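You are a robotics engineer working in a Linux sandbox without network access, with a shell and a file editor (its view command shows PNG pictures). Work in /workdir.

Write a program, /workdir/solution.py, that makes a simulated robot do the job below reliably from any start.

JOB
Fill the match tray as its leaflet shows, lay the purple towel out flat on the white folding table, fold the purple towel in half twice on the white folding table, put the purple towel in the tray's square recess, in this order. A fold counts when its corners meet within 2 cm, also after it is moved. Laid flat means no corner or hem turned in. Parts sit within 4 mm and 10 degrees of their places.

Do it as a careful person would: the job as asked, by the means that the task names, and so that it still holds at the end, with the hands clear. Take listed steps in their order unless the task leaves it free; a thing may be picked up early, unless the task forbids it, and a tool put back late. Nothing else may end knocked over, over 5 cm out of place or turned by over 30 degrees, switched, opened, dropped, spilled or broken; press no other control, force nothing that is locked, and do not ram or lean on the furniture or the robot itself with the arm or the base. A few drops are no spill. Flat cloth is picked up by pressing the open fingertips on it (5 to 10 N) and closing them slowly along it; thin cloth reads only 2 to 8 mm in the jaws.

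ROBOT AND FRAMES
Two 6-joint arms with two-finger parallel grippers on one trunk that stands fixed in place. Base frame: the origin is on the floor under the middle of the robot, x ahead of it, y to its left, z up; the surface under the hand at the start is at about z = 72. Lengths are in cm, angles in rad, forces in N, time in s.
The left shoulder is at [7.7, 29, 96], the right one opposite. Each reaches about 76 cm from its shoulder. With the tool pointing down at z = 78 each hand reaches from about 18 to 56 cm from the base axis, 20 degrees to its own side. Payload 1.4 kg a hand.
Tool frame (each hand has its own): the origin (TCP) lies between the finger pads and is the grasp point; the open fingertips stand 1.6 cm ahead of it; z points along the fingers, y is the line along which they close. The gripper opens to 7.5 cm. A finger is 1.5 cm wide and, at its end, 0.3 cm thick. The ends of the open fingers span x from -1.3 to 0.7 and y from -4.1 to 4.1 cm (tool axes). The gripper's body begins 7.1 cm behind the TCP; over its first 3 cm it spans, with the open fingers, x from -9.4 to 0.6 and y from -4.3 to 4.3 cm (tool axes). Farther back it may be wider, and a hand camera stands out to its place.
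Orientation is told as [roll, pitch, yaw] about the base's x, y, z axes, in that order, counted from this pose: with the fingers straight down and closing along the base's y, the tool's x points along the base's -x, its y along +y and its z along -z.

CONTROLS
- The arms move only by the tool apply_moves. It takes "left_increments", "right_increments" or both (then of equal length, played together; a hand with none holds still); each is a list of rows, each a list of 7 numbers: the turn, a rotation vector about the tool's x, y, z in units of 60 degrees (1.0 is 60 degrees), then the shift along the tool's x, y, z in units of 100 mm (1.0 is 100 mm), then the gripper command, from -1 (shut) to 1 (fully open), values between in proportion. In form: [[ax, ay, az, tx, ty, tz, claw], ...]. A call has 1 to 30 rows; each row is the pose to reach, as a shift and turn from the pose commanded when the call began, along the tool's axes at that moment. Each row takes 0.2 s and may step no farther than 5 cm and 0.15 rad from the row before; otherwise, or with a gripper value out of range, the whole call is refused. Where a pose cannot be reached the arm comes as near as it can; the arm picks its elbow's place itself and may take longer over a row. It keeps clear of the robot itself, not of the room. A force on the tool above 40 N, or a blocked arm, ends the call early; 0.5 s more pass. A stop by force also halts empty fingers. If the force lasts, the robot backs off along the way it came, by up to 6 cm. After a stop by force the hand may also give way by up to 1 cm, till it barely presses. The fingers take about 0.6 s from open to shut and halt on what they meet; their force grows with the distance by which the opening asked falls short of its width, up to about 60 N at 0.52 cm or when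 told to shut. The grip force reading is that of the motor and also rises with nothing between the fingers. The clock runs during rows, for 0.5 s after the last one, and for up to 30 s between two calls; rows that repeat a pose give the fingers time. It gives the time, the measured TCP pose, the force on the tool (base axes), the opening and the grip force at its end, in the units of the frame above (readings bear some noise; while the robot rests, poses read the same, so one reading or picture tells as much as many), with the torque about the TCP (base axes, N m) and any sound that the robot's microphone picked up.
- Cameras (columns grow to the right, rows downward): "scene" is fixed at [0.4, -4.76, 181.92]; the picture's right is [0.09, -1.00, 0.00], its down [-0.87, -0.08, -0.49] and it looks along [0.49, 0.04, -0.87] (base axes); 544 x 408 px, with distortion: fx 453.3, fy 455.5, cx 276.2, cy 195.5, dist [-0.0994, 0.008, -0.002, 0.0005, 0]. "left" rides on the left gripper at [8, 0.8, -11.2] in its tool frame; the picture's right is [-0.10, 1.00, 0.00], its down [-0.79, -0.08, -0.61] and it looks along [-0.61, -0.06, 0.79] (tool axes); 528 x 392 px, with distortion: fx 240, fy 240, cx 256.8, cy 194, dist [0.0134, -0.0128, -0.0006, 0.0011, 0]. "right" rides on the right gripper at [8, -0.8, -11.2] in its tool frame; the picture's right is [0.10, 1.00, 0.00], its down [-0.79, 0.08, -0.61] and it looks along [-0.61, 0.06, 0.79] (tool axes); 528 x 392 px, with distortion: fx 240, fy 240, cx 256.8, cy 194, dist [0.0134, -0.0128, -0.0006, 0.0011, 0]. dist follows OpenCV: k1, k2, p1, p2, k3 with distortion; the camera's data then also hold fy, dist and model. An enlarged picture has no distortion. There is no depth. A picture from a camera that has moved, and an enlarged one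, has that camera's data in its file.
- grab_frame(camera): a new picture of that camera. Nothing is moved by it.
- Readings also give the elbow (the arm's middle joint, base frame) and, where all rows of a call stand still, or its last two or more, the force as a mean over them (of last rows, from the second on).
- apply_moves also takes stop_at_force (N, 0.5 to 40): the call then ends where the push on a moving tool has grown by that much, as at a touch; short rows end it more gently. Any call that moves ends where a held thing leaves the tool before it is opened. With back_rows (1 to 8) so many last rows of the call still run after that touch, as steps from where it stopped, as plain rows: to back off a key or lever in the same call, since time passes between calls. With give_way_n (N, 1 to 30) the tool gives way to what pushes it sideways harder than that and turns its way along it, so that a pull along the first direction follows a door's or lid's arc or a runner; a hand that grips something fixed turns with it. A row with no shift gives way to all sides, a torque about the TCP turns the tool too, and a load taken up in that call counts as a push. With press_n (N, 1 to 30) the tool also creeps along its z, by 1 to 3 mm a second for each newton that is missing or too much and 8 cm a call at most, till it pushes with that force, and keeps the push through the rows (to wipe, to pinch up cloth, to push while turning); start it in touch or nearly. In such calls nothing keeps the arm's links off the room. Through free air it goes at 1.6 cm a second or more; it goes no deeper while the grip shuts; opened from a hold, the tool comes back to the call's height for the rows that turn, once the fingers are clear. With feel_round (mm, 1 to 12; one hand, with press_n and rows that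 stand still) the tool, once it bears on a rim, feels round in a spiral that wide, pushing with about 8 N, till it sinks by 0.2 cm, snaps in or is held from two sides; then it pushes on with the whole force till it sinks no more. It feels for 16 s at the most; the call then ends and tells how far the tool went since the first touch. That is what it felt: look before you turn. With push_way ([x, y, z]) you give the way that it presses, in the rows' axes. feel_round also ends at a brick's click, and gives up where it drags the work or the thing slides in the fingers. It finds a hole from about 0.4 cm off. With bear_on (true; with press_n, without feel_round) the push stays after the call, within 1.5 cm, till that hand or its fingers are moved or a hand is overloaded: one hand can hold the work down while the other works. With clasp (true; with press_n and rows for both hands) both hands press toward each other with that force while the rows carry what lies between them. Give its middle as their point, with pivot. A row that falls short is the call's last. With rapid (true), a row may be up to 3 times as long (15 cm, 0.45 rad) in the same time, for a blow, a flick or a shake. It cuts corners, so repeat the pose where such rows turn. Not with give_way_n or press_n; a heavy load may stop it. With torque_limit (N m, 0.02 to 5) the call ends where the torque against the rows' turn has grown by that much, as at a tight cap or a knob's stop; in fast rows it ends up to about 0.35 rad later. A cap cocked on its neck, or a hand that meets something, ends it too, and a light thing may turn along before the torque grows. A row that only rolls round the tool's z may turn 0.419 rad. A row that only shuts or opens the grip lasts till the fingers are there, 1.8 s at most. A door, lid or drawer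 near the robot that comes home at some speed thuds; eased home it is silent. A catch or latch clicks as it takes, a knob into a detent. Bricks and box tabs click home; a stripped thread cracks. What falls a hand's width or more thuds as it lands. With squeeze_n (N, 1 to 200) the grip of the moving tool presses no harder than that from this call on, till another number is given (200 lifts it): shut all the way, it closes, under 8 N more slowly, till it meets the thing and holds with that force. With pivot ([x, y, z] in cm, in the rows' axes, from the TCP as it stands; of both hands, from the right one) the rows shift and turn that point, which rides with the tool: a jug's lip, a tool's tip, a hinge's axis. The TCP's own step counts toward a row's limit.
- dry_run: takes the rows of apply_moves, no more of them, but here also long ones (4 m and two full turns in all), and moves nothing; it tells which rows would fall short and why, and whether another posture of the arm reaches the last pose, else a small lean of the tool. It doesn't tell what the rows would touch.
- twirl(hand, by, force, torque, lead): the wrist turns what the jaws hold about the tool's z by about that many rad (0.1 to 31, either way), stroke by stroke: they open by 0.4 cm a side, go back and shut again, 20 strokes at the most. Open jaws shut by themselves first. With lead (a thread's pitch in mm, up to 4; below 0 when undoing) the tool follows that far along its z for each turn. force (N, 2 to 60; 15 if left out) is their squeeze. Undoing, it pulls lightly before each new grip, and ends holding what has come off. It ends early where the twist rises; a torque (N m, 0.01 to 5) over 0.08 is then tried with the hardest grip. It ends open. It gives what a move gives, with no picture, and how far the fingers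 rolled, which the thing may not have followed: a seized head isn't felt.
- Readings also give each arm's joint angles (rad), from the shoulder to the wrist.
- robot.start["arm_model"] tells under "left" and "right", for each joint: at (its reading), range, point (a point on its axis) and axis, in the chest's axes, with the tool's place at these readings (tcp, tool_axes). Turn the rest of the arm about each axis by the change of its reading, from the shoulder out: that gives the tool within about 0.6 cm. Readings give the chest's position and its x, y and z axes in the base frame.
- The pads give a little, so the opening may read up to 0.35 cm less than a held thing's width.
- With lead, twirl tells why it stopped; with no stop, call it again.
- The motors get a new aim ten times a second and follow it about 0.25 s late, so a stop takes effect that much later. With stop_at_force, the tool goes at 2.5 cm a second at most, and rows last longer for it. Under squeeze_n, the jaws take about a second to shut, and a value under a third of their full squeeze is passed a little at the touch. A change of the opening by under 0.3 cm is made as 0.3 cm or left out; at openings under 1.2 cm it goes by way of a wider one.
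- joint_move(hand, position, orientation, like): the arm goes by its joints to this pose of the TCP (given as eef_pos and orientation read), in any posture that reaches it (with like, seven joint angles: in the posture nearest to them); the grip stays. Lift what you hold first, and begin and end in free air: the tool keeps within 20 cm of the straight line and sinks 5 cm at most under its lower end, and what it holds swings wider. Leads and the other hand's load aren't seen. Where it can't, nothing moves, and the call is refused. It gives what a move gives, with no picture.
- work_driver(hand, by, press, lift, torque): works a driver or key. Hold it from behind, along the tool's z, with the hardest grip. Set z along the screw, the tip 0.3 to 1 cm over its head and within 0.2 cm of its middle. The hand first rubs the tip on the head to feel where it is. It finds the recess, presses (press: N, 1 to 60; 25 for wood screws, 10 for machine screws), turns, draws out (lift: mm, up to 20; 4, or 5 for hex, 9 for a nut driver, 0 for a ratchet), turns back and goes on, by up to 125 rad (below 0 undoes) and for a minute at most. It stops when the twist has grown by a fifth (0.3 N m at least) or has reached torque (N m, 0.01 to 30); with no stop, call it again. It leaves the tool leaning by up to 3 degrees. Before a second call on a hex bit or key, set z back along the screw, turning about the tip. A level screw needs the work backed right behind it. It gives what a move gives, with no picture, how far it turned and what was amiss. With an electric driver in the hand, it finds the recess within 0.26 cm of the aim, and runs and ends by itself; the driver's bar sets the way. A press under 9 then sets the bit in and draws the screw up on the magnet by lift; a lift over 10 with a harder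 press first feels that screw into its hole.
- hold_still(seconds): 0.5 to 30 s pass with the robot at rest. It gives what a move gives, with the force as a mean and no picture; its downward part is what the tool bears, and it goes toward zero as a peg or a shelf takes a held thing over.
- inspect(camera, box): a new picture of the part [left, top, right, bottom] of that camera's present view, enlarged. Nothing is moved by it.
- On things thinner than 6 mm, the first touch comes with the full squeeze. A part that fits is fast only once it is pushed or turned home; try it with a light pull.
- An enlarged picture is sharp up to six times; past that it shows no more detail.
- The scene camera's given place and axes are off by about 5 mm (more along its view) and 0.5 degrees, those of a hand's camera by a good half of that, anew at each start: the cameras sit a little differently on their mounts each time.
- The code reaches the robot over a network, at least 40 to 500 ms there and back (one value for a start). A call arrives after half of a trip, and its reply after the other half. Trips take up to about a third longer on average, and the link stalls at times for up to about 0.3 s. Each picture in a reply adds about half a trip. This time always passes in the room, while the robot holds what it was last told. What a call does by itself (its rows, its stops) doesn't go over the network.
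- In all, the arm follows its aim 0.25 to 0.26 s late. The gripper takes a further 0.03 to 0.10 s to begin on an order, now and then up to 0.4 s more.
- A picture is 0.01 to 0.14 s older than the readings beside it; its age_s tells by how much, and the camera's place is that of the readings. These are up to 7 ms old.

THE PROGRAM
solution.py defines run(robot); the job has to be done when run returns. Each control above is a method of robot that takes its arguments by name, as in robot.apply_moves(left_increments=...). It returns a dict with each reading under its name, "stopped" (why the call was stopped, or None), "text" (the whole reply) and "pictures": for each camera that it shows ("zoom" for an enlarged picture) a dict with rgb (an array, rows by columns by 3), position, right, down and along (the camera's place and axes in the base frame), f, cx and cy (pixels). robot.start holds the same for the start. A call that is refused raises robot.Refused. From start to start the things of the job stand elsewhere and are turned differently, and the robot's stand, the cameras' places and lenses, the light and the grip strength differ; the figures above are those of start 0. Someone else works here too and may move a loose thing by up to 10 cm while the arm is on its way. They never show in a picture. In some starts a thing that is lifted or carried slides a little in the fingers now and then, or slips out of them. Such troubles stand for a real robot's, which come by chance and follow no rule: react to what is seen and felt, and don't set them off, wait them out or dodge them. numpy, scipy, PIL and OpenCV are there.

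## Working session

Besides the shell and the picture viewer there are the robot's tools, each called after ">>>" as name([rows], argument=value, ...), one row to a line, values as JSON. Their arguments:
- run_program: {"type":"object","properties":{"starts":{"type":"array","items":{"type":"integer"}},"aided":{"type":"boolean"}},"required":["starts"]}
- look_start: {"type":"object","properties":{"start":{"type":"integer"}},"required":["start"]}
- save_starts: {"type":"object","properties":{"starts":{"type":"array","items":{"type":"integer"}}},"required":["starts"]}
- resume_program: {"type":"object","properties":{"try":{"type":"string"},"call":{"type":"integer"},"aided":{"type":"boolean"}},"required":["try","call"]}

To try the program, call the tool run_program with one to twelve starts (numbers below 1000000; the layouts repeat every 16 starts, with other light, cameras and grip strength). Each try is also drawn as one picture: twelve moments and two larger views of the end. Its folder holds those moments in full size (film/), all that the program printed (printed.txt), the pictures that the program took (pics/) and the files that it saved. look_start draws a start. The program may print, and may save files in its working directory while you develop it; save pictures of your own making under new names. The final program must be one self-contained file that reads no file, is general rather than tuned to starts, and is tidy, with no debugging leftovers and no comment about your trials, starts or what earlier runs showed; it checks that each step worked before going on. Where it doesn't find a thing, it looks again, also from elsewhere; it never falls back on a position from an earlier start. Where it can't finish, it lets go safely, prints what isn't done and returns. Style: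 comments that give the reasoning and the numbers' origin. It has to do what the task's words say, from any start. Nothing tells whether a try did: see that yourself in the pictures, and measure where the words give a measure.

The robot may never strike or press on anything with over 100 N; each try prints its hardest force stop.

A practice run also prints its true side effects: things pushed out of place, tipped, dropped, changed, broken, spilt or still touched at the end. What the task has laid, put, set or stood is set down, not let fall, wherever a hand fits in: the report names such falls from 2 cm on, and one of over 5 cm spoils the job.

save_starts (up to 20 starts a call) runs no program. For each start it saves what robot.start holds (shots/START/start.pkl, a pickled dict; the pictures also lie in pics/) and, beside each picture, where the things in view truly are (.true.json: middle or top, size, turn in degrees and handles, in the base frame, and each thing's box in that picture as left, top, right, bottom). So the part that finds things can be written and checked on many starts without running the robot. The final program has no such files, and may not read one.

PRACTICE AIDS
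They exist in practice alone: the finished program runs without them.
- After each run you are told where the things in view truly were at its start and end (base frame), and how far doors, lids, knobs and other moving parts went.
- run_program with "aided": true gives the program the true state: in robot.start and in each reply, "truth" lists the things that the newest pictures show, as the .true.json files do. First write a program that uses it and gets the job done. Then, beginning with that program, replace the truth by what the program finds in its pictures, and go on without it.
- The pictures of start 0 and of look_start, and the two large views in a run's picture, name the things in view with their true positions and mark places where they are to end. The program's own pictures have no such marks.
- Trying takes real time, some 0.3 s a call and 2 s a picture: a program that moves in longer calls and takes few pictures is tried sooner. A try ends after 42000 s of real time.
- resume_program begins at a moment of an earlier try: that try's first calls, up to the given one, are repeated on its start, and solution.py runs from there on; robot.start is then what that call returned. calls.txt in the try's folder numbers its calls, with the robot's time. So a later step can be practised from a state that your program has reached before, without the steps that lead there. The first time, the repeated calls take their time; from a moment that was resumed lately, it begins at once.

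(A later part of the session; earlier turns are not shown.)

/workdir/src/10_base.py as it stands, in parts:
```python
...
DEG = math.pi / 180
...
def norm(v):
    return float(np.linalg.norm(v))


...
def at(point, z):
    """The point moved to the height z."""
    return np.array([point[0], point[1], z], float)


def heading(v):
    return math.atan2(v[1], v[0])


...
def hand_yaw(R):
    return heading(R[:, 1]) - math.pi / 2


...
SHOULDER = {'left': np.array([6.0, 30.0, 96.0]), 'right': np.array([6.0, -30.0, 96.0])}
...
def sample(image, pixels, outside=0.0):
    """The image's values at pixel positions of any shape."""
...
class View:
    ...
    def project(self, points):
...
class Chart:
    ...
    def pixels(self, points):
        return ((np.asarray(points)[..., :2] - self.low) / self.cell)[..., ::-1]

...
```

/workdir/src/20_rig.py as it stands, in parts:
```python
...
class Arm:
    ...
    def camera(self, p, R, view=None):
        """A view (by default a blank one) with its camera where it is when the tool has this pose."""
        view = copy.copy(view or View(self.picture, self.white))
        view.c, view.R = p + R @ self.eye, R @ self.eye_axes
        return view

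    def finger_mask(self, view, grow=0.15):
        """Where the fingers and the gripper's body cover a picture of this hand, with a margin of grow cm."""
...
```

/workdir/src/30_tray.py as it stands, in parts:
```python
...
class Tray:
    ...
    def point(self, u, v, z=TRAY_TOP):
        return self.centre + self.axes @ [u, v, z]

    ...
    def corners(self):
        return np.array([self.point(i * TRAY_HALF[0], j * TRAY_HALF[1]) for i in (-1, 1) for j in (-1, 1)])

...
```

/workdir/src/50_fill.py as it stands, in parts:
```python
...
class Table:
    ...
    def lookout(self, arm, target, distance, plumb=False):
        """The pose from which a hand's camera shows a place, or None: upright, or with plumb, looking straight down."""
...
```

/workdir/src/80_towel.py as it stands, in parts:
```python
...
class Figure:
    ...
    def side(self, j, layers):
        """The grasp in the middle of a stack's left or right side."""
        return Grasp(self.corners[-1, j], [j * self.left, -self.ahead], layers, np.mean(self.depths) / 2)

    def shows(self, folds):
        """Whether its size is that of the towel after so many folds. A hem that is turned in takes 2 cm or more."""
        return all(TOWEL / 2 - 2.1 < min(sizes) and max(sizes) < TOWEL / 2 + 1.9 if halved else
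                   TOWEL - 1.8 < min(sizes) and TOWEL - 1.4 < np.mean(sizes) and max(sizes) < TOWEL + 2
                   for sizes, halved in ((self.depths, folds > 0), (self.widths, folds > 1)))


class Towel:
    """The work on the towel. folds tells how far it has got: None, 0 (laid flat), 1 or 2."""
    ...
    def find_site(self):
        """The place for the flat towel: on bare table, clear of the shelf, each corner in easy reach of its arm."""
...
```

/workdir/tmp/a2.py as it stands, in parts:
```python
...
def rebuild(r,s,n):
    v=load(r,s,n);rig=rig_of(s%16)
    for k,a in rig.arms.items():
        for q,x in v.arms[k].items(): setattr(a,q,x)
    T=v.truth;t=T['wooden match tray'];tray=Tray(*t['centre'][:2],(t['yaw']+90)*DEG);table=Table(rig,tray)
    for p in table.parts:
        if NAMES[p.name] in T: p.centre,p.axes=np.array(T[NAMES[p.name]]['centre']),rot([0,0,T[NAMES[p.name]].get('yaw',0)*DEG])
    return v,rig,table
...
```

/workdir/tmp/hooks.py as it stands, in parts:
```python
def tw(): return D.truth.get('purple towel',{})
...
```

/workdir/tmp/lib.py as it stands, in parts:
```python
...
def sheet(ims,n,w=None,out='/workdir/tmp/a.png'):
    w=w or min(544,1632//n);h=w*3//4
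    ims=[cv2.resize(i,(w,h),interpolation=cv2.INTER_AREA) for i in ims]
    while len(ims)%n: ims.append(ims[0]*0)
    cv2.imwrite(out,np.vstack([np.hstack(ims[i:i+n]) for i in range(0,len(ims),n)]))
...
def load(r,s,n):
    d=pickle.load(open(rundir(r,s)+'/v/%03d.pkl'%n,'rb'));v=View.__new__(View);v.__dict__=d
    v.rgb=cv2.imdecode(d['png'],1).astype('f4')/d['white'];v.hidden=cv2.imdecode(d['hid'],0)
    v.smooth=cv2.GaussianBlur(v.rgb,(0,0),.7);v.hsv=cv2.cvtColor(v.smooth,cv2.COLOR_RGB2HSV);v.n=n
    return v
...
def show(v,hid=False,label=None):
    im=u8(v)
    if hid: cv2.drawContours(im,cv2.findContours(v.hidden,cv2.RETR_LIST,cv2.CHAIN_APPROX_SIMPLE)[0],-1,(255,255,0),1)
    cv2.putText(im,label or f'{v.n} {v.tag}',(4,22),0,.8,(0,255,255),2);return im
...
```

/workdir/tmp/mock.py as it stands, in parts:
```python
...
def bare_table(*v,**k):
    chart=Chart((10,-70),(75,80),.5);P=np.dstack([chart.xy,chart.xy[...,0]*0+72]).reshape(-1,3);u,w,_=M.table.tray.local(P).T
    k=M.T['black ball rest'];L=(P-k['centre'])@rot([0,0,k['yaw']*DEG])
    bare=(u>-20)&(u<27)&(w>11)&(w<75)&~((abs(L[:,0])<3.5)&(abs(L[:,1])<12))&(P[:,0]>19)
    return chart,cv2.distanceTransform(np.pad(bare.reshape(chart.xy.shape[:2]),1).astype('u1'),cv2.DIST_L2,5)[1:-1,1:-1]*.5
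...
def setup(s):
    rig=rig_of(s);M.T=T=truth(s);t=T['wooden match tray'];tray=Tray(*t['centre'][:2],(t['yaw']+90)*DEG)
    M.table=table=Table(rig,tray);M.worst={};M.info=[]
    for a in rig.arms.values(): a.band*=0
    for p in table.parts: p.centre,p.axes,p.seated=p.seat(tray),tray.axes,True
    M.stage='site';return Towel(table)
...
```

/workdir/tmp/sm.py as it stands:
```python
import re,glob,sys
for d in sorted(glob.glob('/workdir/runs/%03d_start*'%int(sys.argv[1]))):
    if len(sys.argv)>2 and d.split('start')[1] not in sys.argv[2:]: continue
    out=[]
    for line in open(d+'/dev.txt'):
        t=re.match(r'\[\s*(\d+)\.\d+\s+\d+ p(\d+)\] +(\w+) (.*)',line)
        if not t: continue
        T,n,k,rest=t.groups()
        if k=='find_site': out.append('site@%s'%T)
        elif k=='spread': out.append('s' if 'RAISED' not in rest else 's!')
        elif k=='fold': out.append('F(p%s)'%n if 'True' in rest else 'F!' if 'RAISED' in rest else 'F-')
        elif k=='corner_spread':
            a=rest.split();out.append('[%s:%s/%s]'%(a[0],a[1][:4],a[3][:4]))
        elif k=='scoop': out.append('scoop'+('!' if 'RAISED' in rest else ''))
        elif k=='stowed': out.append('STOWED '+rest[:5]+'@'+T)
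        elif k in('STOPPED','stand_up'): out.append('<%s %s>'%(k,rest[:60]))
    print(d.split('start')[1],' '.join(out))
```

View /workdir/tmp/a.png

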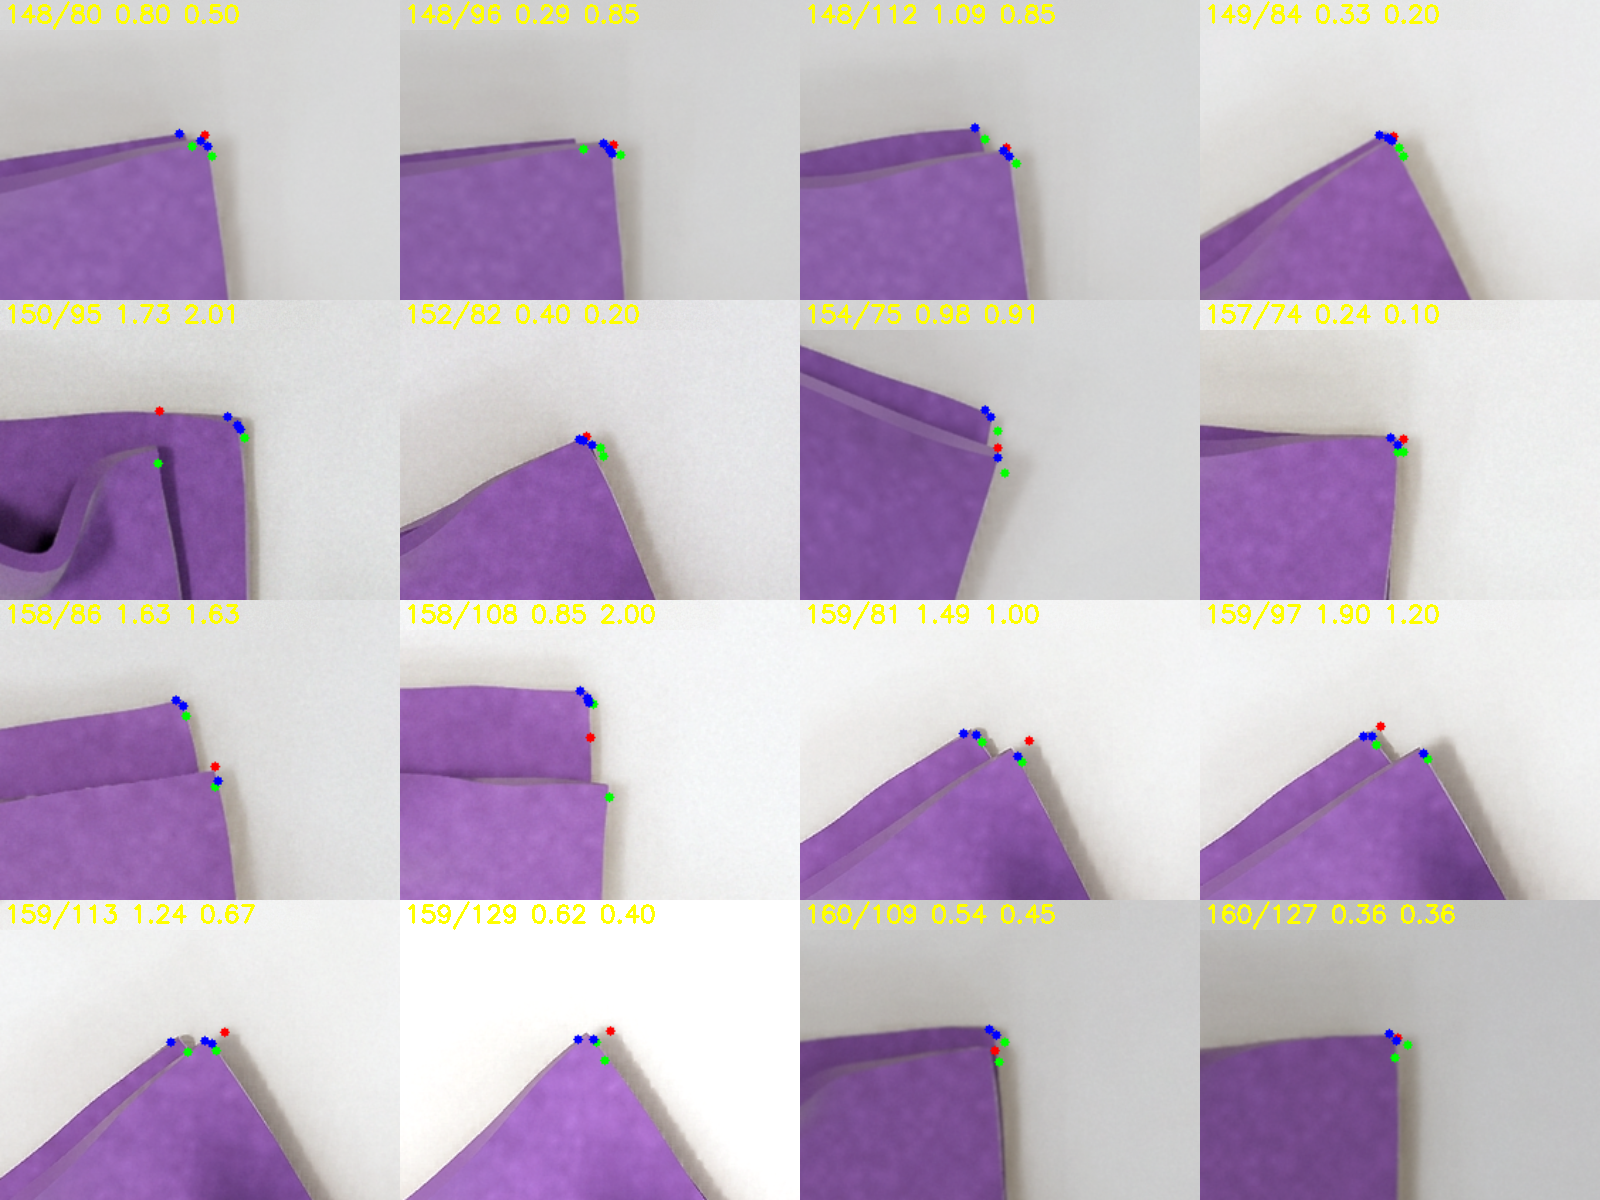

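View /workdir/tmp/b.png

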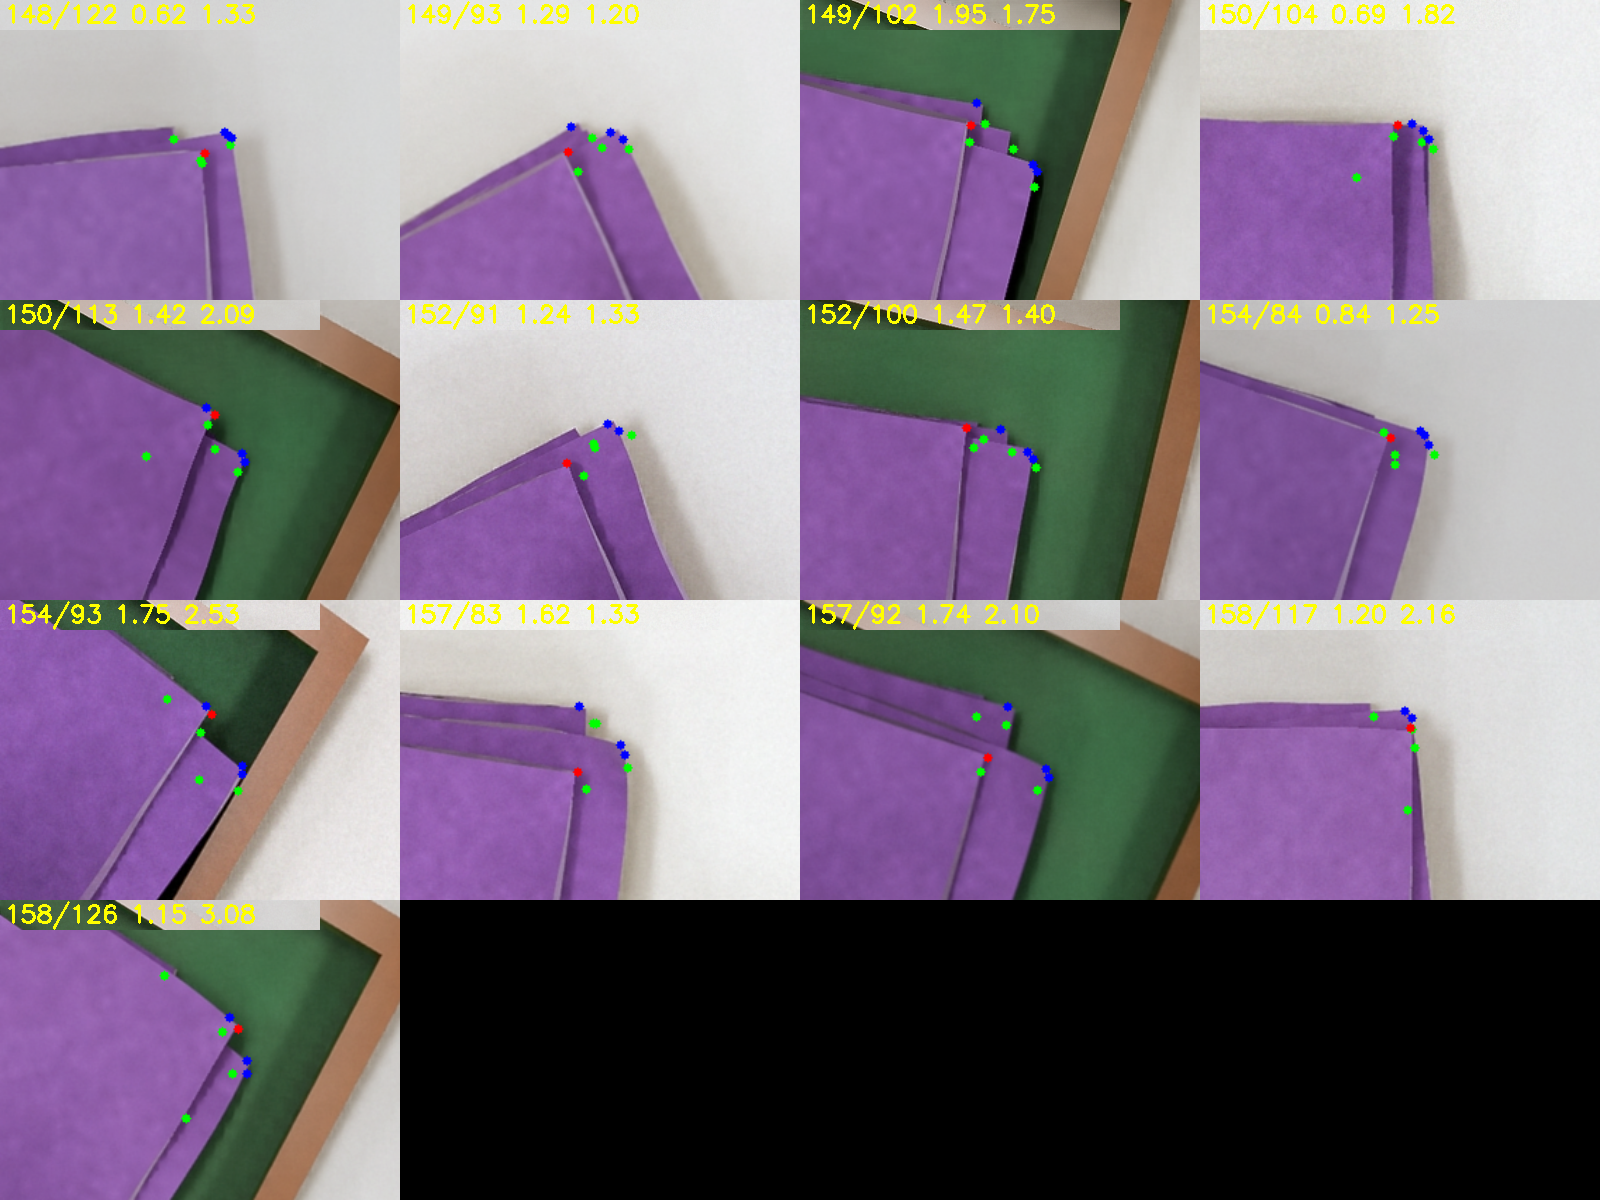

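```bash
cd /workdir; python3 tmp/sm.py 46; tail -22 runs/046_start160/dev.txt | cut -c1-220; echo; grep -n "find_site\|] fold\|TRUE open\|outline area" runs/046_start144/dev.txt | cut -c1-230
```

```text
144 site@296 s s s s! site@586 s F- s s s F- s
147 
148 site@376 s s! s F(p78) [2:0.79/0.5] [2:2.25/1.98] F(p94) [2:0.29/0.85] [2:2.36/2.06] F(p110) [2:1.08/0.84] [2:1.10/1.14] F(p119) [4:0.62/1.33] scoop
149 site@375 s s s F(p82) [2:0.33/0.2] [2:0.93/0.92] F(p91) [4:1.29/1.20] scoop [4:1.94/1.74]
150 site@418 s! s s F(p93) [2:1.73/2.01] [2:1.29/1.40] F(p102) [4:0.69/1.82] scoop [4:1.41/2.08]
152 site@354 s s s F(p80) [2:0.40/0.2] [2:1.74/1.48] F(p89) [4:1.24/1.33] scoop [4:1.46/1.40]
154 site@315 s s F(p73) [2:0.98/0.90] [2:0.62/0.82] F(p82) [4:0.83/1.25] scoop [4:1.74/2.53]
156 
157 site@335 s s F(p72) [2:0.24/0.1] [2:1.24/1.03] F(p81) [4:1.62/1.33] scoop [4:1.73/2.10]
158 site@349 s s s F(p84) [2:1.62/1.62] [2:1.20/0.89] s F(p106) [2:0.85/2.00] [2:1.54/1.62] F(p115) [4:1.19/2.15] scoop [4:1.15/3.08]
159 site@296 s s s F(p79) [2:1.48/1.0] [2:1.79/1.52] F(p95) [2:1.89/1.20] [2:1.49/1.20] F(p111) [2:1.24/0.67] [2:1.48/1.13] F(p127) [2:0.61/0.4] [2:1.84/1.48] F!
160 site@451 s s s F(p107) [2:0.54/0.44] [2:2.91/2.75] F! F(p125) [2:0.35/0.36] [2:1.47/1.22] F(p134) s!
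[ 863.4 5001 p132]        pinch l inner 3.32 z 1.15 outer -0.75 z 0.71 gap 4.10 F [ 0.8 -0.4  1.2]
[ 864.8 5021 p132]        pinch l inner 3.61 z 0.35 outer -0.47 z -0.11 gap 4.10 F [0.7 0.2 9.5]
[ 867.7 5075 p132]        pinch l inner 3.41 z 0.43 outer 2.84 z 0.28 gap 0.59 F [ 0.78 -2.35  7.52]
[ 867.7 5075 p132] pinch [('left', (-2, 10), 'gap', 0.59, 'tip', array([34.  ,  6.44, 72.35]), 'bite', array([6.12, 3.4 , 0.  ]))]
[ 869.2 5103 p132] follow 4 [('l', array([34.21,  8.55, 75.19]), 'off', array([-0.15,  0.13, -0.13]), 0.55)]
[ 873.0 5176 p132] follow 16 [('l', array([36.95, 22.49, 78.9 ]), 'off', array([ 0.02,  0.24, -0.05]), 0.55)]
[ 873.0 5181 p133] found_by left [31.25 28.78 72.  ] [-0.04 -0.34  0.  ] to true [0.29 0.36 0.4 ]
[ 875.3 5230 p133] follow 7 [('l', array([36.96, 25.65, 74.26]), 'off', array([-0.59,  0.18, -0.19]), 0.55)]
[ 875.3 5235 p134]    own [[32.1, 25.0, 76.8], [31.8, 29.1, 75.7], [31.0, 29.2, 73.0], [31.2, 28.8, 72.4]] maxH 4.34 max3 5.88
[ 880.1 5339 p134]        release l inner 3.70 z 0.70 outer -1.23 z 0.21 gap 4.95 F [ 1.  -0.4 -0.9]
[ 881.8 5364 p134]        release l inner 3.56 z 6.53 outer -1.36 z 6.05 gap 4.95 F [ 0.  -0.1 -1.1]
[ 881.8 5364 p134] fold True
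[ 885.6 5380 p136]    outline area 149 seen 1.00 miss 9.00 wavy 9.00 (array([13.08, 11.98]), array([13.44, 10.7 ])) err [15.45 12.45  0.42 10.76]
[ 885.6 5380 p136] see folds 2 True [np.float64(0.22), np.float64(0.19), np.float64(0.17), np.float64(0.13)] 
      TRUE open 0.27 top 76.0 [[32.3, 29.2, 74.4], [31.7, 30.2, 73.1], [31.1, 29.4, 72.8], [31.3, 29.0, 72.3]] maxH 1.26 max3 2.33
[ 885.6 5382 p136] plan_spread [(2, array([42.81, 17.52])), (1, array([44.64, 30.23]))] ['cost', 4.7, 'way', np.float64(1.0), [('left', (-86, 41), (-88, 41)), ('right', (84, 41), (82, 41))]]
[ 900.1 5425 p137] found_by left [44.64 30.23 72.  ] None to true None
[ 900.1 5427 p138] found_by right [42.81 17.52 72.  ] [0.22 0.24 0.  ] to true [-10.73  11.43   2.4 ]
[ 900.1 5427 p138] pinch RAISED Mishap()
[ 900.1 5427 p138] spread RAISED Mishap()
[ 900.1 5427 p138] put_down None
[ 909.8 5456 p139] FINAL CORNERS open 0.27 top 76.0 [[32.3, 29.2, 74.4], [31.7, 30.2, 73.1], [31.1, 29.4, 72.8], [31.3, 29.0, 72.3]] maxH 1.26 max3 2.33

96:[ 296.1 1191 p53] find_site [47. 13. 72.] -24.0
98:[ 296.1 1197 p55]    outline area 198 seen 1.00 miss 9.00 wavy 9.00 False err False
99:[ 296.1 1197 p55]    outline area 198 seen 1.00 miss 9.00 wavy 9.00 False err False
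100:[ 305.1 1223 p56]    outline area 216 seen 1.00 miss 9.00 wavy 9.00 False err False
101:[ 305.1 1223 p56]    outline area 188 seen 1.00 miss 9.00 wavy 9.00 False err False
102:[ 317.0 1261 p57]    outline area 214 seen 1.00 miss 9.00 wavy 9.00 False err False
103:[ 317.0 1261 p57]    outline area 167 seen 1.00 miss 9.00 wavy 9.00 False err False
105:      TRUE open 0.36 top 77.3 [[52.9, -2.4, 72.4], [56.5, -10.9, 72.5], [62.8, -9.4, 72.3], [62.6, 9.3, 72.8]] maxH 21.10 max3 21.10
118:[ 344.2 1454 p60]    outline area 305 seen 1.00 miss 9.00 wavy 9.00 False err False
119:[ 344.2 1454 p60]    outline area 305 seen 1.00 miss 9.00 wavy 9.00 False err False
120:[ 352.3 1475 p61]    outline area 334 seen 1.00 miss 9.00 wavy 9.00 False err False
121:[ 352.3 1475 p61]    outline area 294 seen 1.00 miss 9.00 wavy 9.00 False err False
123:      TRUE open 0.53 top 76.1 [[48.3, 7.5, 72.3], [48.3, -1.8, 72.9], [63.3, 15.1, 72.6], [41.3, 28.4, 72.7]] maxH 31.00 max3 31.00
152:[ 414.7 1809 p65]    outline area 382 seen 0.88 miss 9.00 wavy 9.00 False err False
153:[ 414.7 1809 p65]    outline area 382 seen 0.88 miss 9.00 wavy 9.00 False err False
154:[ 423.0 1830 p66]    outline area 416 seen 0.89 miss 9.00 wavy 9.00 False err False
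155:[ 423.0 1830 p66]    outline area 375 seen 0.89 miss 9.00 wavy 9.00 False err False
156:[ 434.6 1855 p67]    outline area 411 seen 1.00 miss 9.00 wavy 9.00 False err False
157:[ 434.6 1855 p67]    outline area 371 seen 1.00 miss 9.00 wavy 9.00 (array([25.03, 26.37]), array([19.6 ,  9.97])) err [ 2.09  0.37  0.46 10.35]
159:      TRUE open 0.64 top 74.8 [[46.0, 12.3, 72.3], [57.8, 0.1, 73.2], [63.1, 19.3, 72.5], [39.1, 27.8, 72.7]] maxH 33.42 max3 33.42
200:[ 508.8 2224 p73]    outline area 600 seen 0.75 miss 9.00 wavy 9.00 False err False
201:[ 508.8 2224 p73]    outline area 600 seen 0.75 miss 9.00 wavy 9.00 False err False
202:[ 517.0 2240 p74]    outline area 622 seen 0.95 miss 9.00 wavy 9.00 False err False
203:[ 517.0 2240 p74]    outline area 610 seen 1.00 miss 9.00 wavy 9.00 (array([25.49, 25.1 ]), array([23.25, 25.03])) err [0.43 0.61 0.61 0.57]
205:      TRUE open 0.96 top 73.8 [[29.4, 7.4, 72.5], [52.6, -2.7, 72.6], [63.3, 18.4, 72.3], [41.0, 30.5, 72.7]] maxH 35.64 max3 35.64
222:[ 566.3 2793 p78]    outline area 364 seen 1.00 miss 9.00 wavy 9.00 False err False
223:[ 566.3 2793 p78]    outline area 364 seen 1.00 miss 9.00 wavy 9.00 False err False
224:[ 574.5 2826 p79]    outline area 366 seen 1.00 miss 9.00 wavy 9.00 False err False
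225:[ 574.5 2826 p79]    outline area 342 seen 1.00 miss 9.00 wavy 9.00 False err False
227:      TRUE open 0.56 top 75.3 [[32.2, 6.0, 72.3], [52.1, 1.6, 72.3], [58.6, 17.4, 72.4], [44.7, 27.5, 72.8]] maxH 28.76 max3 28.76
228:[ 586.0 2871 p82] find_site [47. 13. 72.] -24.0
260:[ 649.7 3804 p87]    outline area 645 seen 0.89 miss 9.00 wavy 9.00 (array([24.85, 26.  ]), array([25.69, 25.12])) err [0.3  0.28 1.24 0.28]
261:[ 649.7 3804 p87]    outline area 645 seen 0.89 miss 9.00 wavy 9.00 (array([24.85, 26.  ]), array([25.69, 25.12])) err [0.3  0.28 1.24 0.28]
262:[ 658.0 3832 p88]    outline area 648 seen 0.89 miss 9.00 wavy 9.00 (array([24.75, 26.05]), array([25.9 , 25.26])) err [0.49 0.37 0.91 0.42]
263:[ 658.0 3832 p88]    outline area 634 seen 0.92 miss 9.00 wavy 9.00 (array([24.82, 25.9 ]), array([25.41, 24.61])) err [0.26 0.36 0.99 0.31]
264:[ 669.9 3869 p89]    outline area 661 seen 0.92 miss 9.00 wavy 9.00 (array([25.45, 26.02]), array([26.16, 25.43])) err [0.76 1.01 1.43 0.71]
265:[ 669.9 3869 p89]    outline area 623 seen 1.00 miss 9.00 wavy 9.00 (array([24.82, 25.72]), array([25.02, 24.27])) err [0.56 0.36 1.   0.69]
267:      TRUE open 1.0 top 72.9 [[30.2, 6.5, 72.3], [53.8, -4.0, 72.3], [64.0, 19.8, 72.3], [40.1, 29.4, 72.6]] maxH 36.32 max3 36.32
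269:[ 669.9 3869 p89] fold False
291:[ 729.3 4332 p93]    outline area 630 seen 0.79 miss 9.00 wavy 9.00 False err False
292:[ 729.3 4332 p93]    outline area 630 seen 0.79 miss 9.00 wavy 9.00 False err False
293:[ 737.4 4359 p94]    outline area 644 seen 0.87 miss 9.00 wavy 9.00 (array([25.45, 25.54]), array([24.93, 25.89])) err [0.62 0.51 0.44 0.43]
294:[ 737.4 4359 p94]    outline area 631 seen 0.92 miss 9.00 wavy 9.00 (array([25.73, 25.35]), array([24.36, 25.19])) err [0.38 0.39 0.45 0.29]
295:[ 749.2 4395 p95]    outline area 657 seen 0.89 miss 9.00 wavy 9.00 (array([25.52, 25.93]), array([25.18, 26.13])) err [0.44 0.83 0.91 0.6 ]
296:[ 749.2 4395 p95]    outline area 619 seen 1.00 miss 9.00 wavy 9.00 False err False
298:      TRUE open 1.0 top 73.0 [[29.6, 6.6, 72.3], [53.5, -3.2, 72.3], [63.3, 19.5, 72.3], [40.1, 30.2, 72.7]] maxH 36.08 max3 36.08
320:[ 808.3 4801 p99]    outline area 622 seen 0.79 miss 9.00 wavy 9.00 False err False
321:[ 808.3 4801 p99]    outline area 622 seen 0.79 miss 9.00 wavy 9.00 False err False
322:[ 816.6 4829 p100]    outline area 640 seen 0.86 miss 9.00 wavy 9.00 (array([25.58, 25.54]), array([24.47, 25.95])) err [0.64 0.59 0.47 0.51]
323:[ 816.6 4829 p100]    outline area 625 seen 0.90 miss 9.00 wavy 9.00 (array([25.82, 25.35]), array([23.88, 25.22])) err [0.4  0.49 0.5  0.24]
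324:[ 828.5 4866 p101]    outline area 653 seen 0.91 miss 9.00 wavy 9.00 (array([25.51, 25.93]), array([24.71, 26.18])) err [0.47 0.81 0.98 0.55]
325:[ 828.5 4866 p101]    outline area 613 seen 1.00 miss 9.00 wavy 9.00 False err False
327:      TRUE open 0.99 top 73.2 [[29.7, 6.4, 72.3], [53.7, -3.2, 72.3], [63.2, 19.2, 72.3], [40.0, 30.0, 72.8]] maxH 35.92 max3 35.92
350:[ 887.2 5399 p105]    outline area 645 seen 0.82 miss 9.00 wavy 9.00 False err False
351:[ 887.2 5399 p105]    outline area 645 seen 0.82 miss 9.00 wavy 9.00 False err False
352:[ 895.5 5424 p106]    outline area 648 seen 0.92 miss 9.00 wavy 9.00 (array([25.01, 25.81]), array([25.79, 25.38])) err [0.23 0.22 0.22 0.31]
353:[ 895.5 5424 p106]    outline area 633 seen 0.95 miss 9.00 wavy 9.00 (array([25.08, 25.72]), array([25.27, 24.68])) err [0.3  0.27 0.21 0.41]
355:      TRUE open 1.0 top 73.3 [[41.0, 29.6, 72.9], [30.0, 6.9, 72.3], [53.7, -3.2, 72.3], [63.9, 20.4, 72.7]] maxH 36.49 max3 36.49
357:[ 895.5 5424 p106] fold False
```

```bash
cd /workdir; cat > tmp/a6.py <<'E'
exec(open('/workdir/tmp/a2.py').read().split("if __name__")[0])
ims=[show(load(46,144,n),True) for n in (50,51,52,103,104,105)]+[show(load(46,160,n),True) for n in (133,134,135)]
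sheet(ims,3)
print([load(46,144,n).tag for n in range(48,56)])
E
python3 tmp/a6.py; grep -n "def bare_table" -A28 src/30_tray.py; sed -n 60,70p tmp/mock.py
```

```text
['sight_seat', 'carry_part', 'views_of', 'views_of', 'survey', 'see', 'see', 'views_of']
191:def bare_table(*views, under_towel=False):
192-    """A chart of the table, and on it how far (cm) each place is from anything that is not plain, white table.
193-
194-    under_towel tells where the towel and its shadow count as table.
195-    """
196-    chart, bare = Chart((10, -70), (75, 80), 0.5), False
197-    for view in views:
198-        white = (view.hsv[..., 2] > 0.55) & (view.hsv[..., 1] < 0.2) & (view.hidden == 0)
199-        towel = cv2.dilate(chart.draw(view, purple(view), TABLE), np.ones((7, 7), np.uint8)) > 0.5
200-        bare |= (chart.draw(view, white.astype(np.float32), TABLE) > 0.6) | towel & under_towel
201-    return chart, cv2.distanceTransform(np.pad(bare, 1).astype(np.uint8), cv2.DIST_L2, 5)[1:-1, 1:-1] * chart.cell
202-
203-
204-def fingertips(rig, arm):
205-    """Where the two open fingertips are in their hand's picture; None unless both stand against something plain."""
206-    p, R, _ = arm.pose
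207-    apexes = [APEX * [1, sign, 1] + [0, sign * arm.gap / 2, 0] for sign in (-1, 1)]
208-    view = arm.camera(np.zeros(3), np.eye(3), rig.look(arm, [p + R @ apex for apex in apexes], 1.6))
209-    value, pixels = view.hsv[..., 2], []
210-    grid = np.stack(np.meshgrid(*map(np.arange, view.size)), -1)
211-    for apex in apexes:
212-        expected, scale = view.project(apex), view.scale(apex)
213-        ahead = unit(view.project(apex + [0.05, 0, 0.1]) - expected)
214-        near = np.linalg.norm(grid - expected, axis=-1) < 1.4 * scale
215-        dark, bright = np.percentile(value[near], [4, 60])
216-        finger = (near & (value < (dark + bright) / 2)).astype(np.uint8)
217-        contours = cv2.findContours(finger, cv2.RETR_EXTERNAL, cv2.CHAIN_APPROX_NONE)[0]
218-        if bright - dark < 0.2 or not contours:
219-            return None
    except (Trouble,Mishap) as e: out.append(repr(e))
    print(s,'tray',tray.centre[:2],round(tray.yaw/DEG),'site',S.middle[:2],round(heading(S.ahead)/DEG),out,'%.0fs'%(time.time()-t0),M.info[-1:], np.round(M.worst.get('stow',[]),2))
```

View /workdir/tmp/a.png

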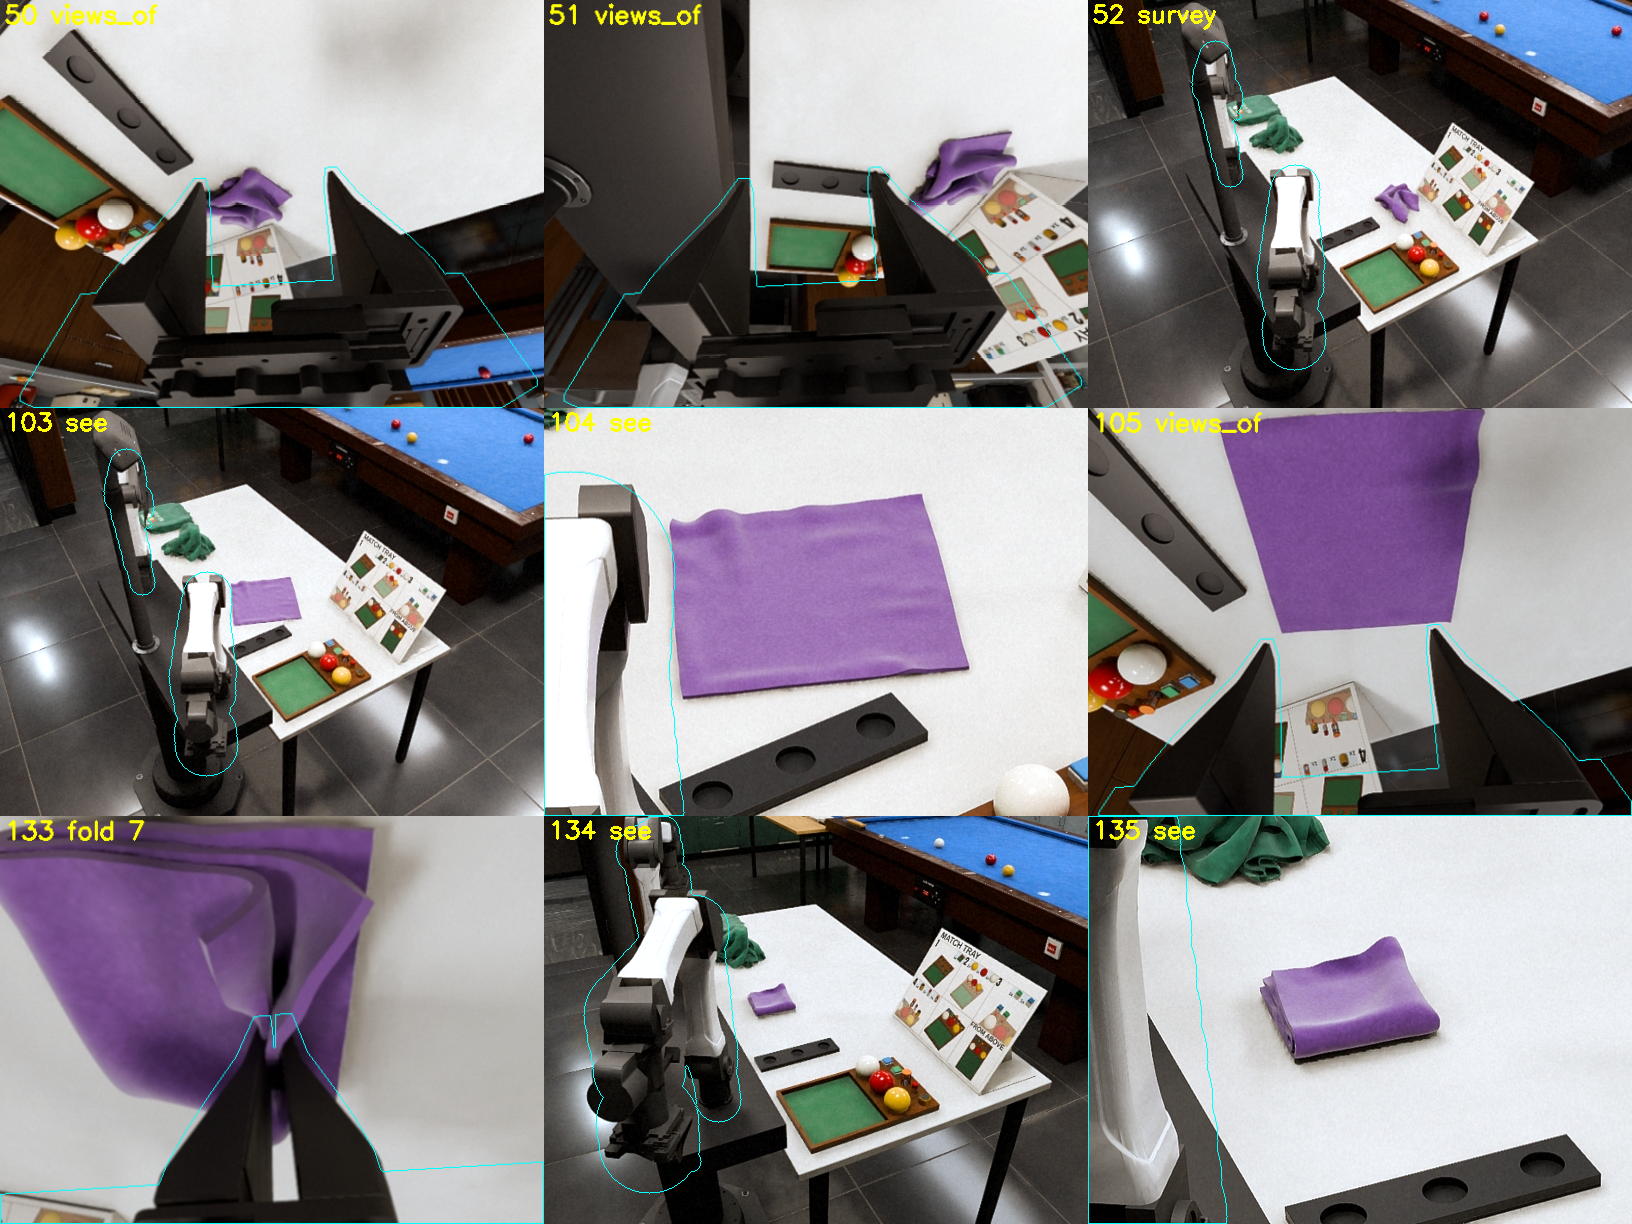

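```bash
cd /workdir; cat > tmp/a7.py <<'E'
exec(open('/workdir/tmp/a2.py').read().split("if __name__")[0])
ims=[]
for s in (144,148,149,150,152,154,157,158,159,160):
    n=next(v.n for v in (load(46,s,k) for k in range(48,90)) if v.tag=='survey')
    vs=[load(46,s,k) for k in (n,n-1,n-2)];vs=[v for v in vs if v.tag in('survey','views_of')]
    v,rig,table=rebuild(46,s,n);tw=Towel.__new__(Towel);tw.table=table
    tw.chart,tw.bare=bare_table(*vs,under_towel=True);S=tw.find_site()
    im=cv2.cvtColor(np.clip((tw.bare>0)*120+tw.bare*15,0,255).astype('u1'),cv2.COLOR_GRAY2BGR);im=cv2.resize(im,None,fx=3,fy=3,interpolation=0)
    cv2.polylines(im,[(tw.chart.pixels(np.array([S.corners[k] for k in((1,1),(1,-1),(-1,-1),(-1,1))]))*3).astype('i4')],True,(0,0,255),2)
    print(s,S.middle,heading(S.ahead)/DEG,table.tray.centre,table.tray.yaw/DEG,im.shape)
    ims.append(im)
ims=[i[150:-60] if i.shape[0]>i.shape[1] else i[:,150:-60] for i in ims]
cv2.imwrite('/workdir/tmp/a.png',np.vstack([np.hstack(ims[:5]),np.hstack(ims[5:])]) if ims[0].shape[0]>ims[0].shape[1] else np.vstack([np.hstack(ims[i:i+2]) for i in range(0,10,2)]))
E
python3 tmp/a7.py
```

```text
144 [47. 13. 72.] -23.999999999999993 [ 39.5 -29.9   0. ] 0.0 (390, 900, 3)
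148 [41. 14. 72.] -7.999999999999998 [ 39.5 -29.9   0. ] 0.0 (390, 900, 3)
149 [40.  9. 72.] 0.0 [ 34.5 -34.9   0. ] 0.0 (390, 900, 3)
150 [41. 14. 72.] -7.999999999999998 [ 39.5 -29.9   0. ] 0.0 (390, 900, 3)
152 [40.  9. 72.] 0.0 [ 34.5 -34.9   0. ] 0.0 (390, 900, 3)
154 [44. 13. 72.] -16.0 [ 39.5 -29.9   0. ] 0.0 (390, 900, 3)
157 [41. 14. 72.] -7.999999999999998 [ 39.5 -29.9   0. ] 0.0 (390, 900, 3)
158 [41. 14. 72.] -7.999999999999998 [ 39.5 -29.9   0. ] 0.0 (390, 900, 3)
159 [40.  8. 72.] 0.0 [ 39.5 -34.9   0. ] 0.0 (390, 900, 3)
160 [41. 14. 72.] -7.999999999999998 [ 39.5 -29.9   0. ] 0.0 (390, 900, 3)
```

View /workdir/tmp/a.png

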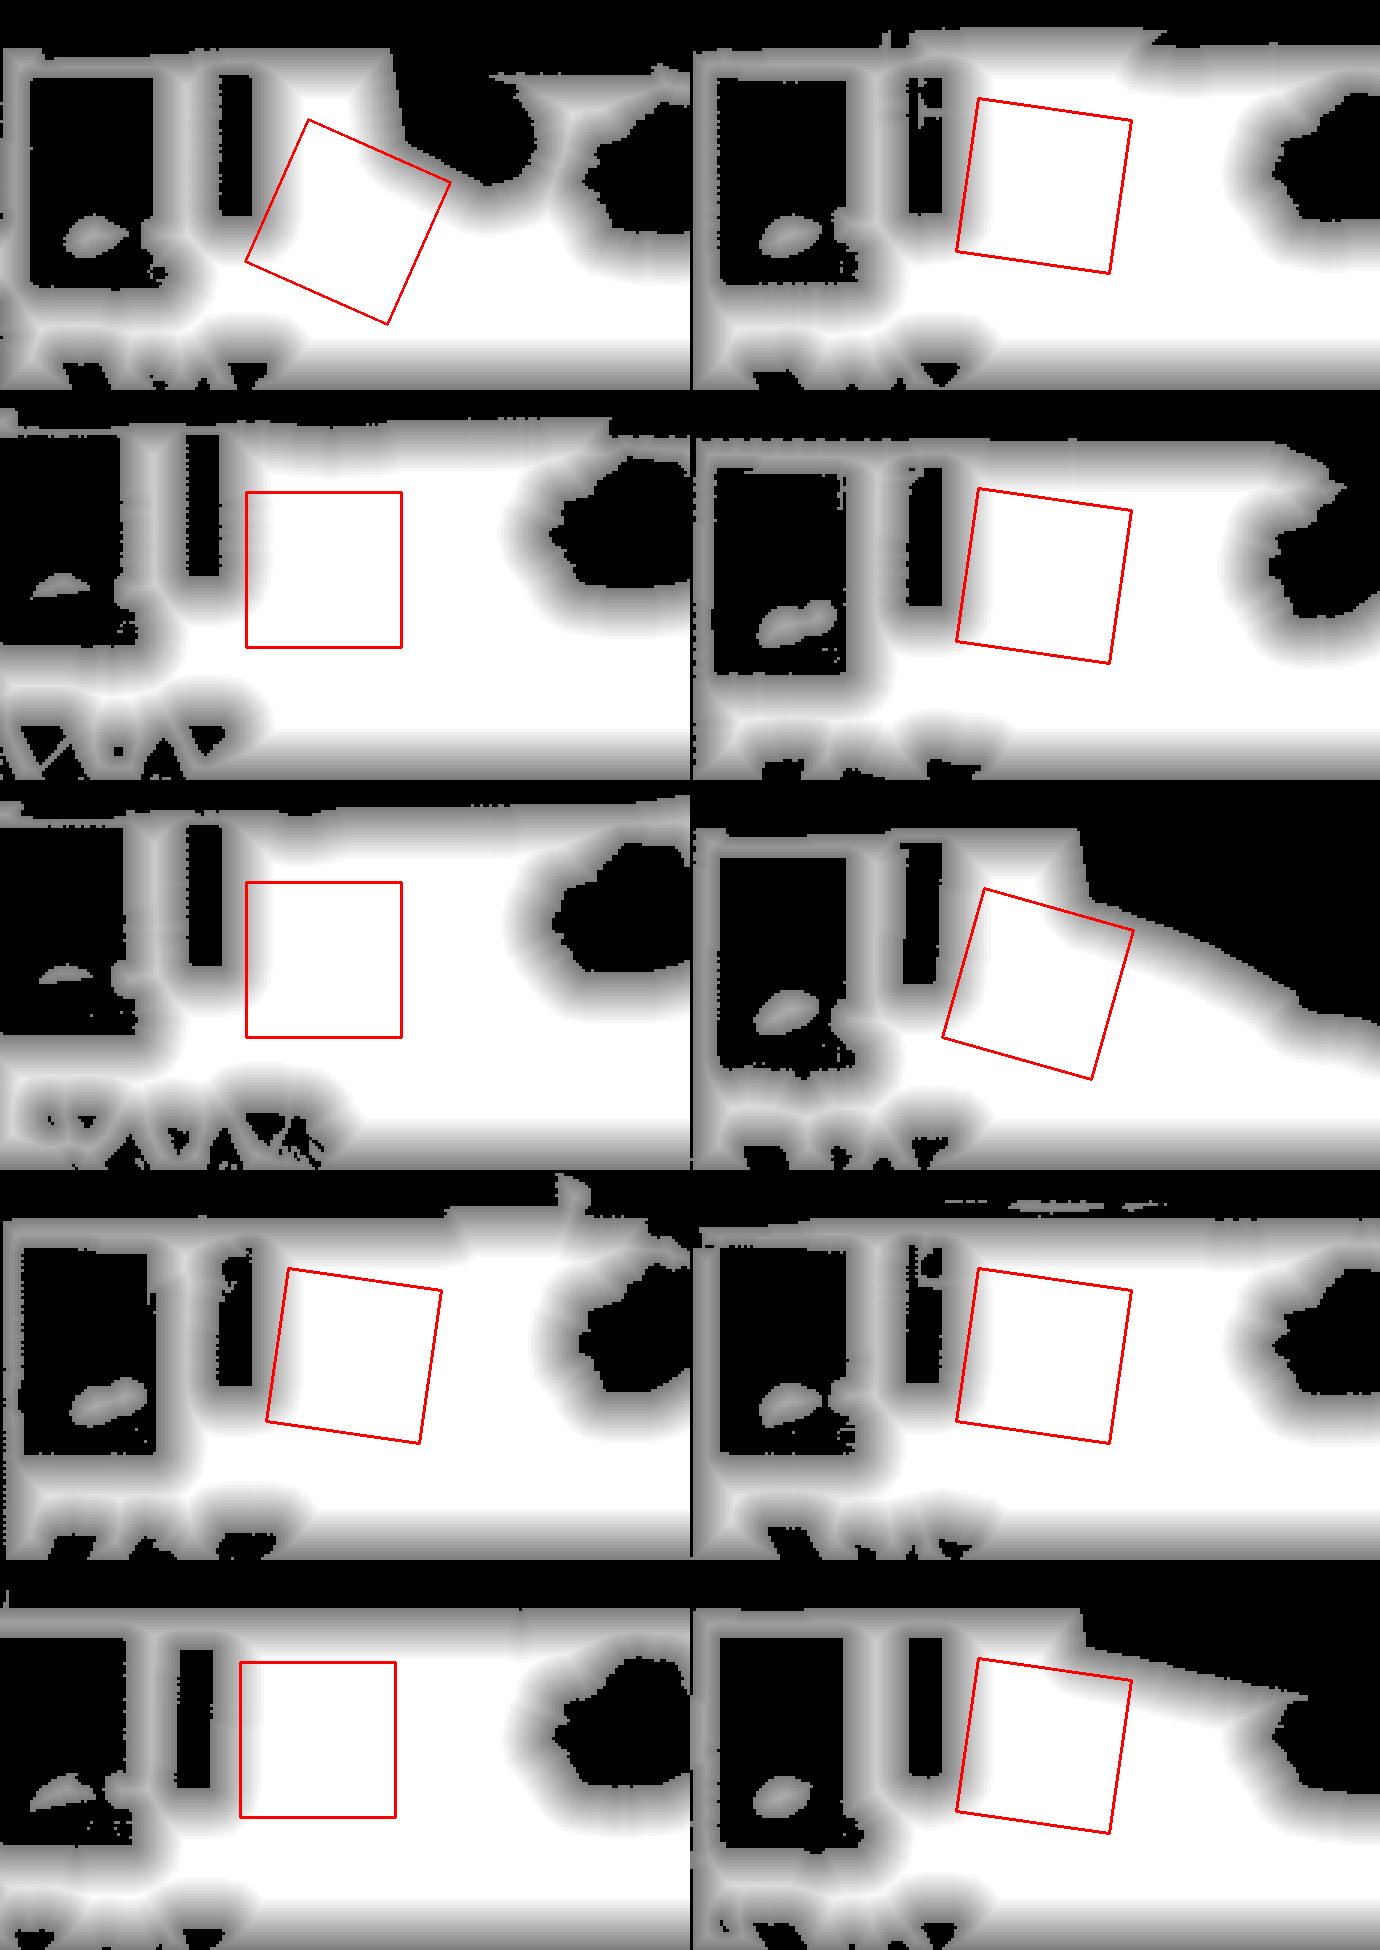

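```bash
cd /workdir; cat > tmp/a8.py <<'E'
exec(open('/workdir/tmp/mock.py').read().split("if __name__")[0])
Towel.survey=lambda s:None
for s in (0,1,5,9,12,15):
    tw=setup(s);table=tw.table;tray=table.tray
    P=np.array([(x,y,72) for x in range(24,62,2) for y in range(-8,38,2)],float)
    def cover(target,plumb,dist=42):
        for arm in sorted(table.rig.arms.values(),key=lambda arm:norm(target-SHOULDER[arm.side])):
            pose=table.lookout(arm,target,dist,plumb)
            if pose:
                v=arm.camera(*pose);px=v.project(P);return v.shows(px)&(sample(arm.finger_mask(v),px)==0),arm.side[0],round(hand_yaw(pose[1])/DEG)
        return np.zeros(len(P),bool),None,None
    a=cover(tray.point(4,44,72),False);b=cover(tray.point(-12,38,72),False)
    print(s,tray.centre[:2],'now %.2f'%(a[0]|b[0]).mean(),a[1:],b[1:],[(t,pl,'%.2f/%.2f'%(c[0].mean(),(a[0]|b[0]|c[0]).mean()),*c[1:]) for t in((36,24),(44,26)) for pl in(False,True) for c in[cover(at(t,72),pl)]])
E
python3 tmp/a8.py
```

```text
0 [ 39.5 -29.9] now 0.86 ('l', -23) ('l', -76) [((36, 24), False, '0.84/0.99', 'l', -11), ((36, 24), True, '0.84/0.99', 'l', -11), ((44, 26), False, '0.80/0.92', 'l', -6), ((44, 26), True, '0.80/0.92', 'l', -6)]
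1 [ 39.5 -34.9] now 0.79 ('l', -29) ('l', -81) [((36, 24), False, '0.86/0.99', 'l', -11), ((36, 24), True, '0.86/0.99', 'l', -11), ((44, 26), False, '0.81/0.90', 'l', -6), ((44, 26), True, '0.81/0.90', 'l', -6)]
5 [ 34.5 -34.9] now 0.94 ('l', -33) ('r', -266) [((36, 24), False, '0.84/1.00', 'l', -11), ((36, 24), True, '0.84/1.00', 'l', -11), ((44, 26), False, '0.80/1.00', 'l', -6), ((44, 26), True, '0.80/1.00', 'l', -6)]
9 [ 39.5 -29.9] now 0.86 ('l', -23) ('l', -76) [((36, 24), False, '0.85/0.99', 'l', -11), ((36, 24), True, '0.85/0.99', 'l', -11), ((44, 26), False, '0.81/0.92', 'l', -6), ((44, 26), True, '0.81/0.92', 'l', -6)]
12 [ 34.5 -39.9] now 0.74 ('l', -39) ('l', -93) [((36, 24), False, '0.84/0.99', 'l', -11), ((36, 24), True, '0.84/0.99', 'l', -11), ((44, 26), False, '0.80/0.88', 'l', -6), ((44, 26), True, '0.80/0.88', 'l', -6)]
15 [ 39.5 -34.9] now 0.79 ('l', -29) ('l', -81) [((36, 24), False, '0.84/0.99', 'l', -11), ((36, 24), True, '0.84/0.99', 'l', -11), ((44, 26), False, '0.80/0.90', 'l', -6), ((44, 26), True, '0.80/0.90', 'l', -6)]
```

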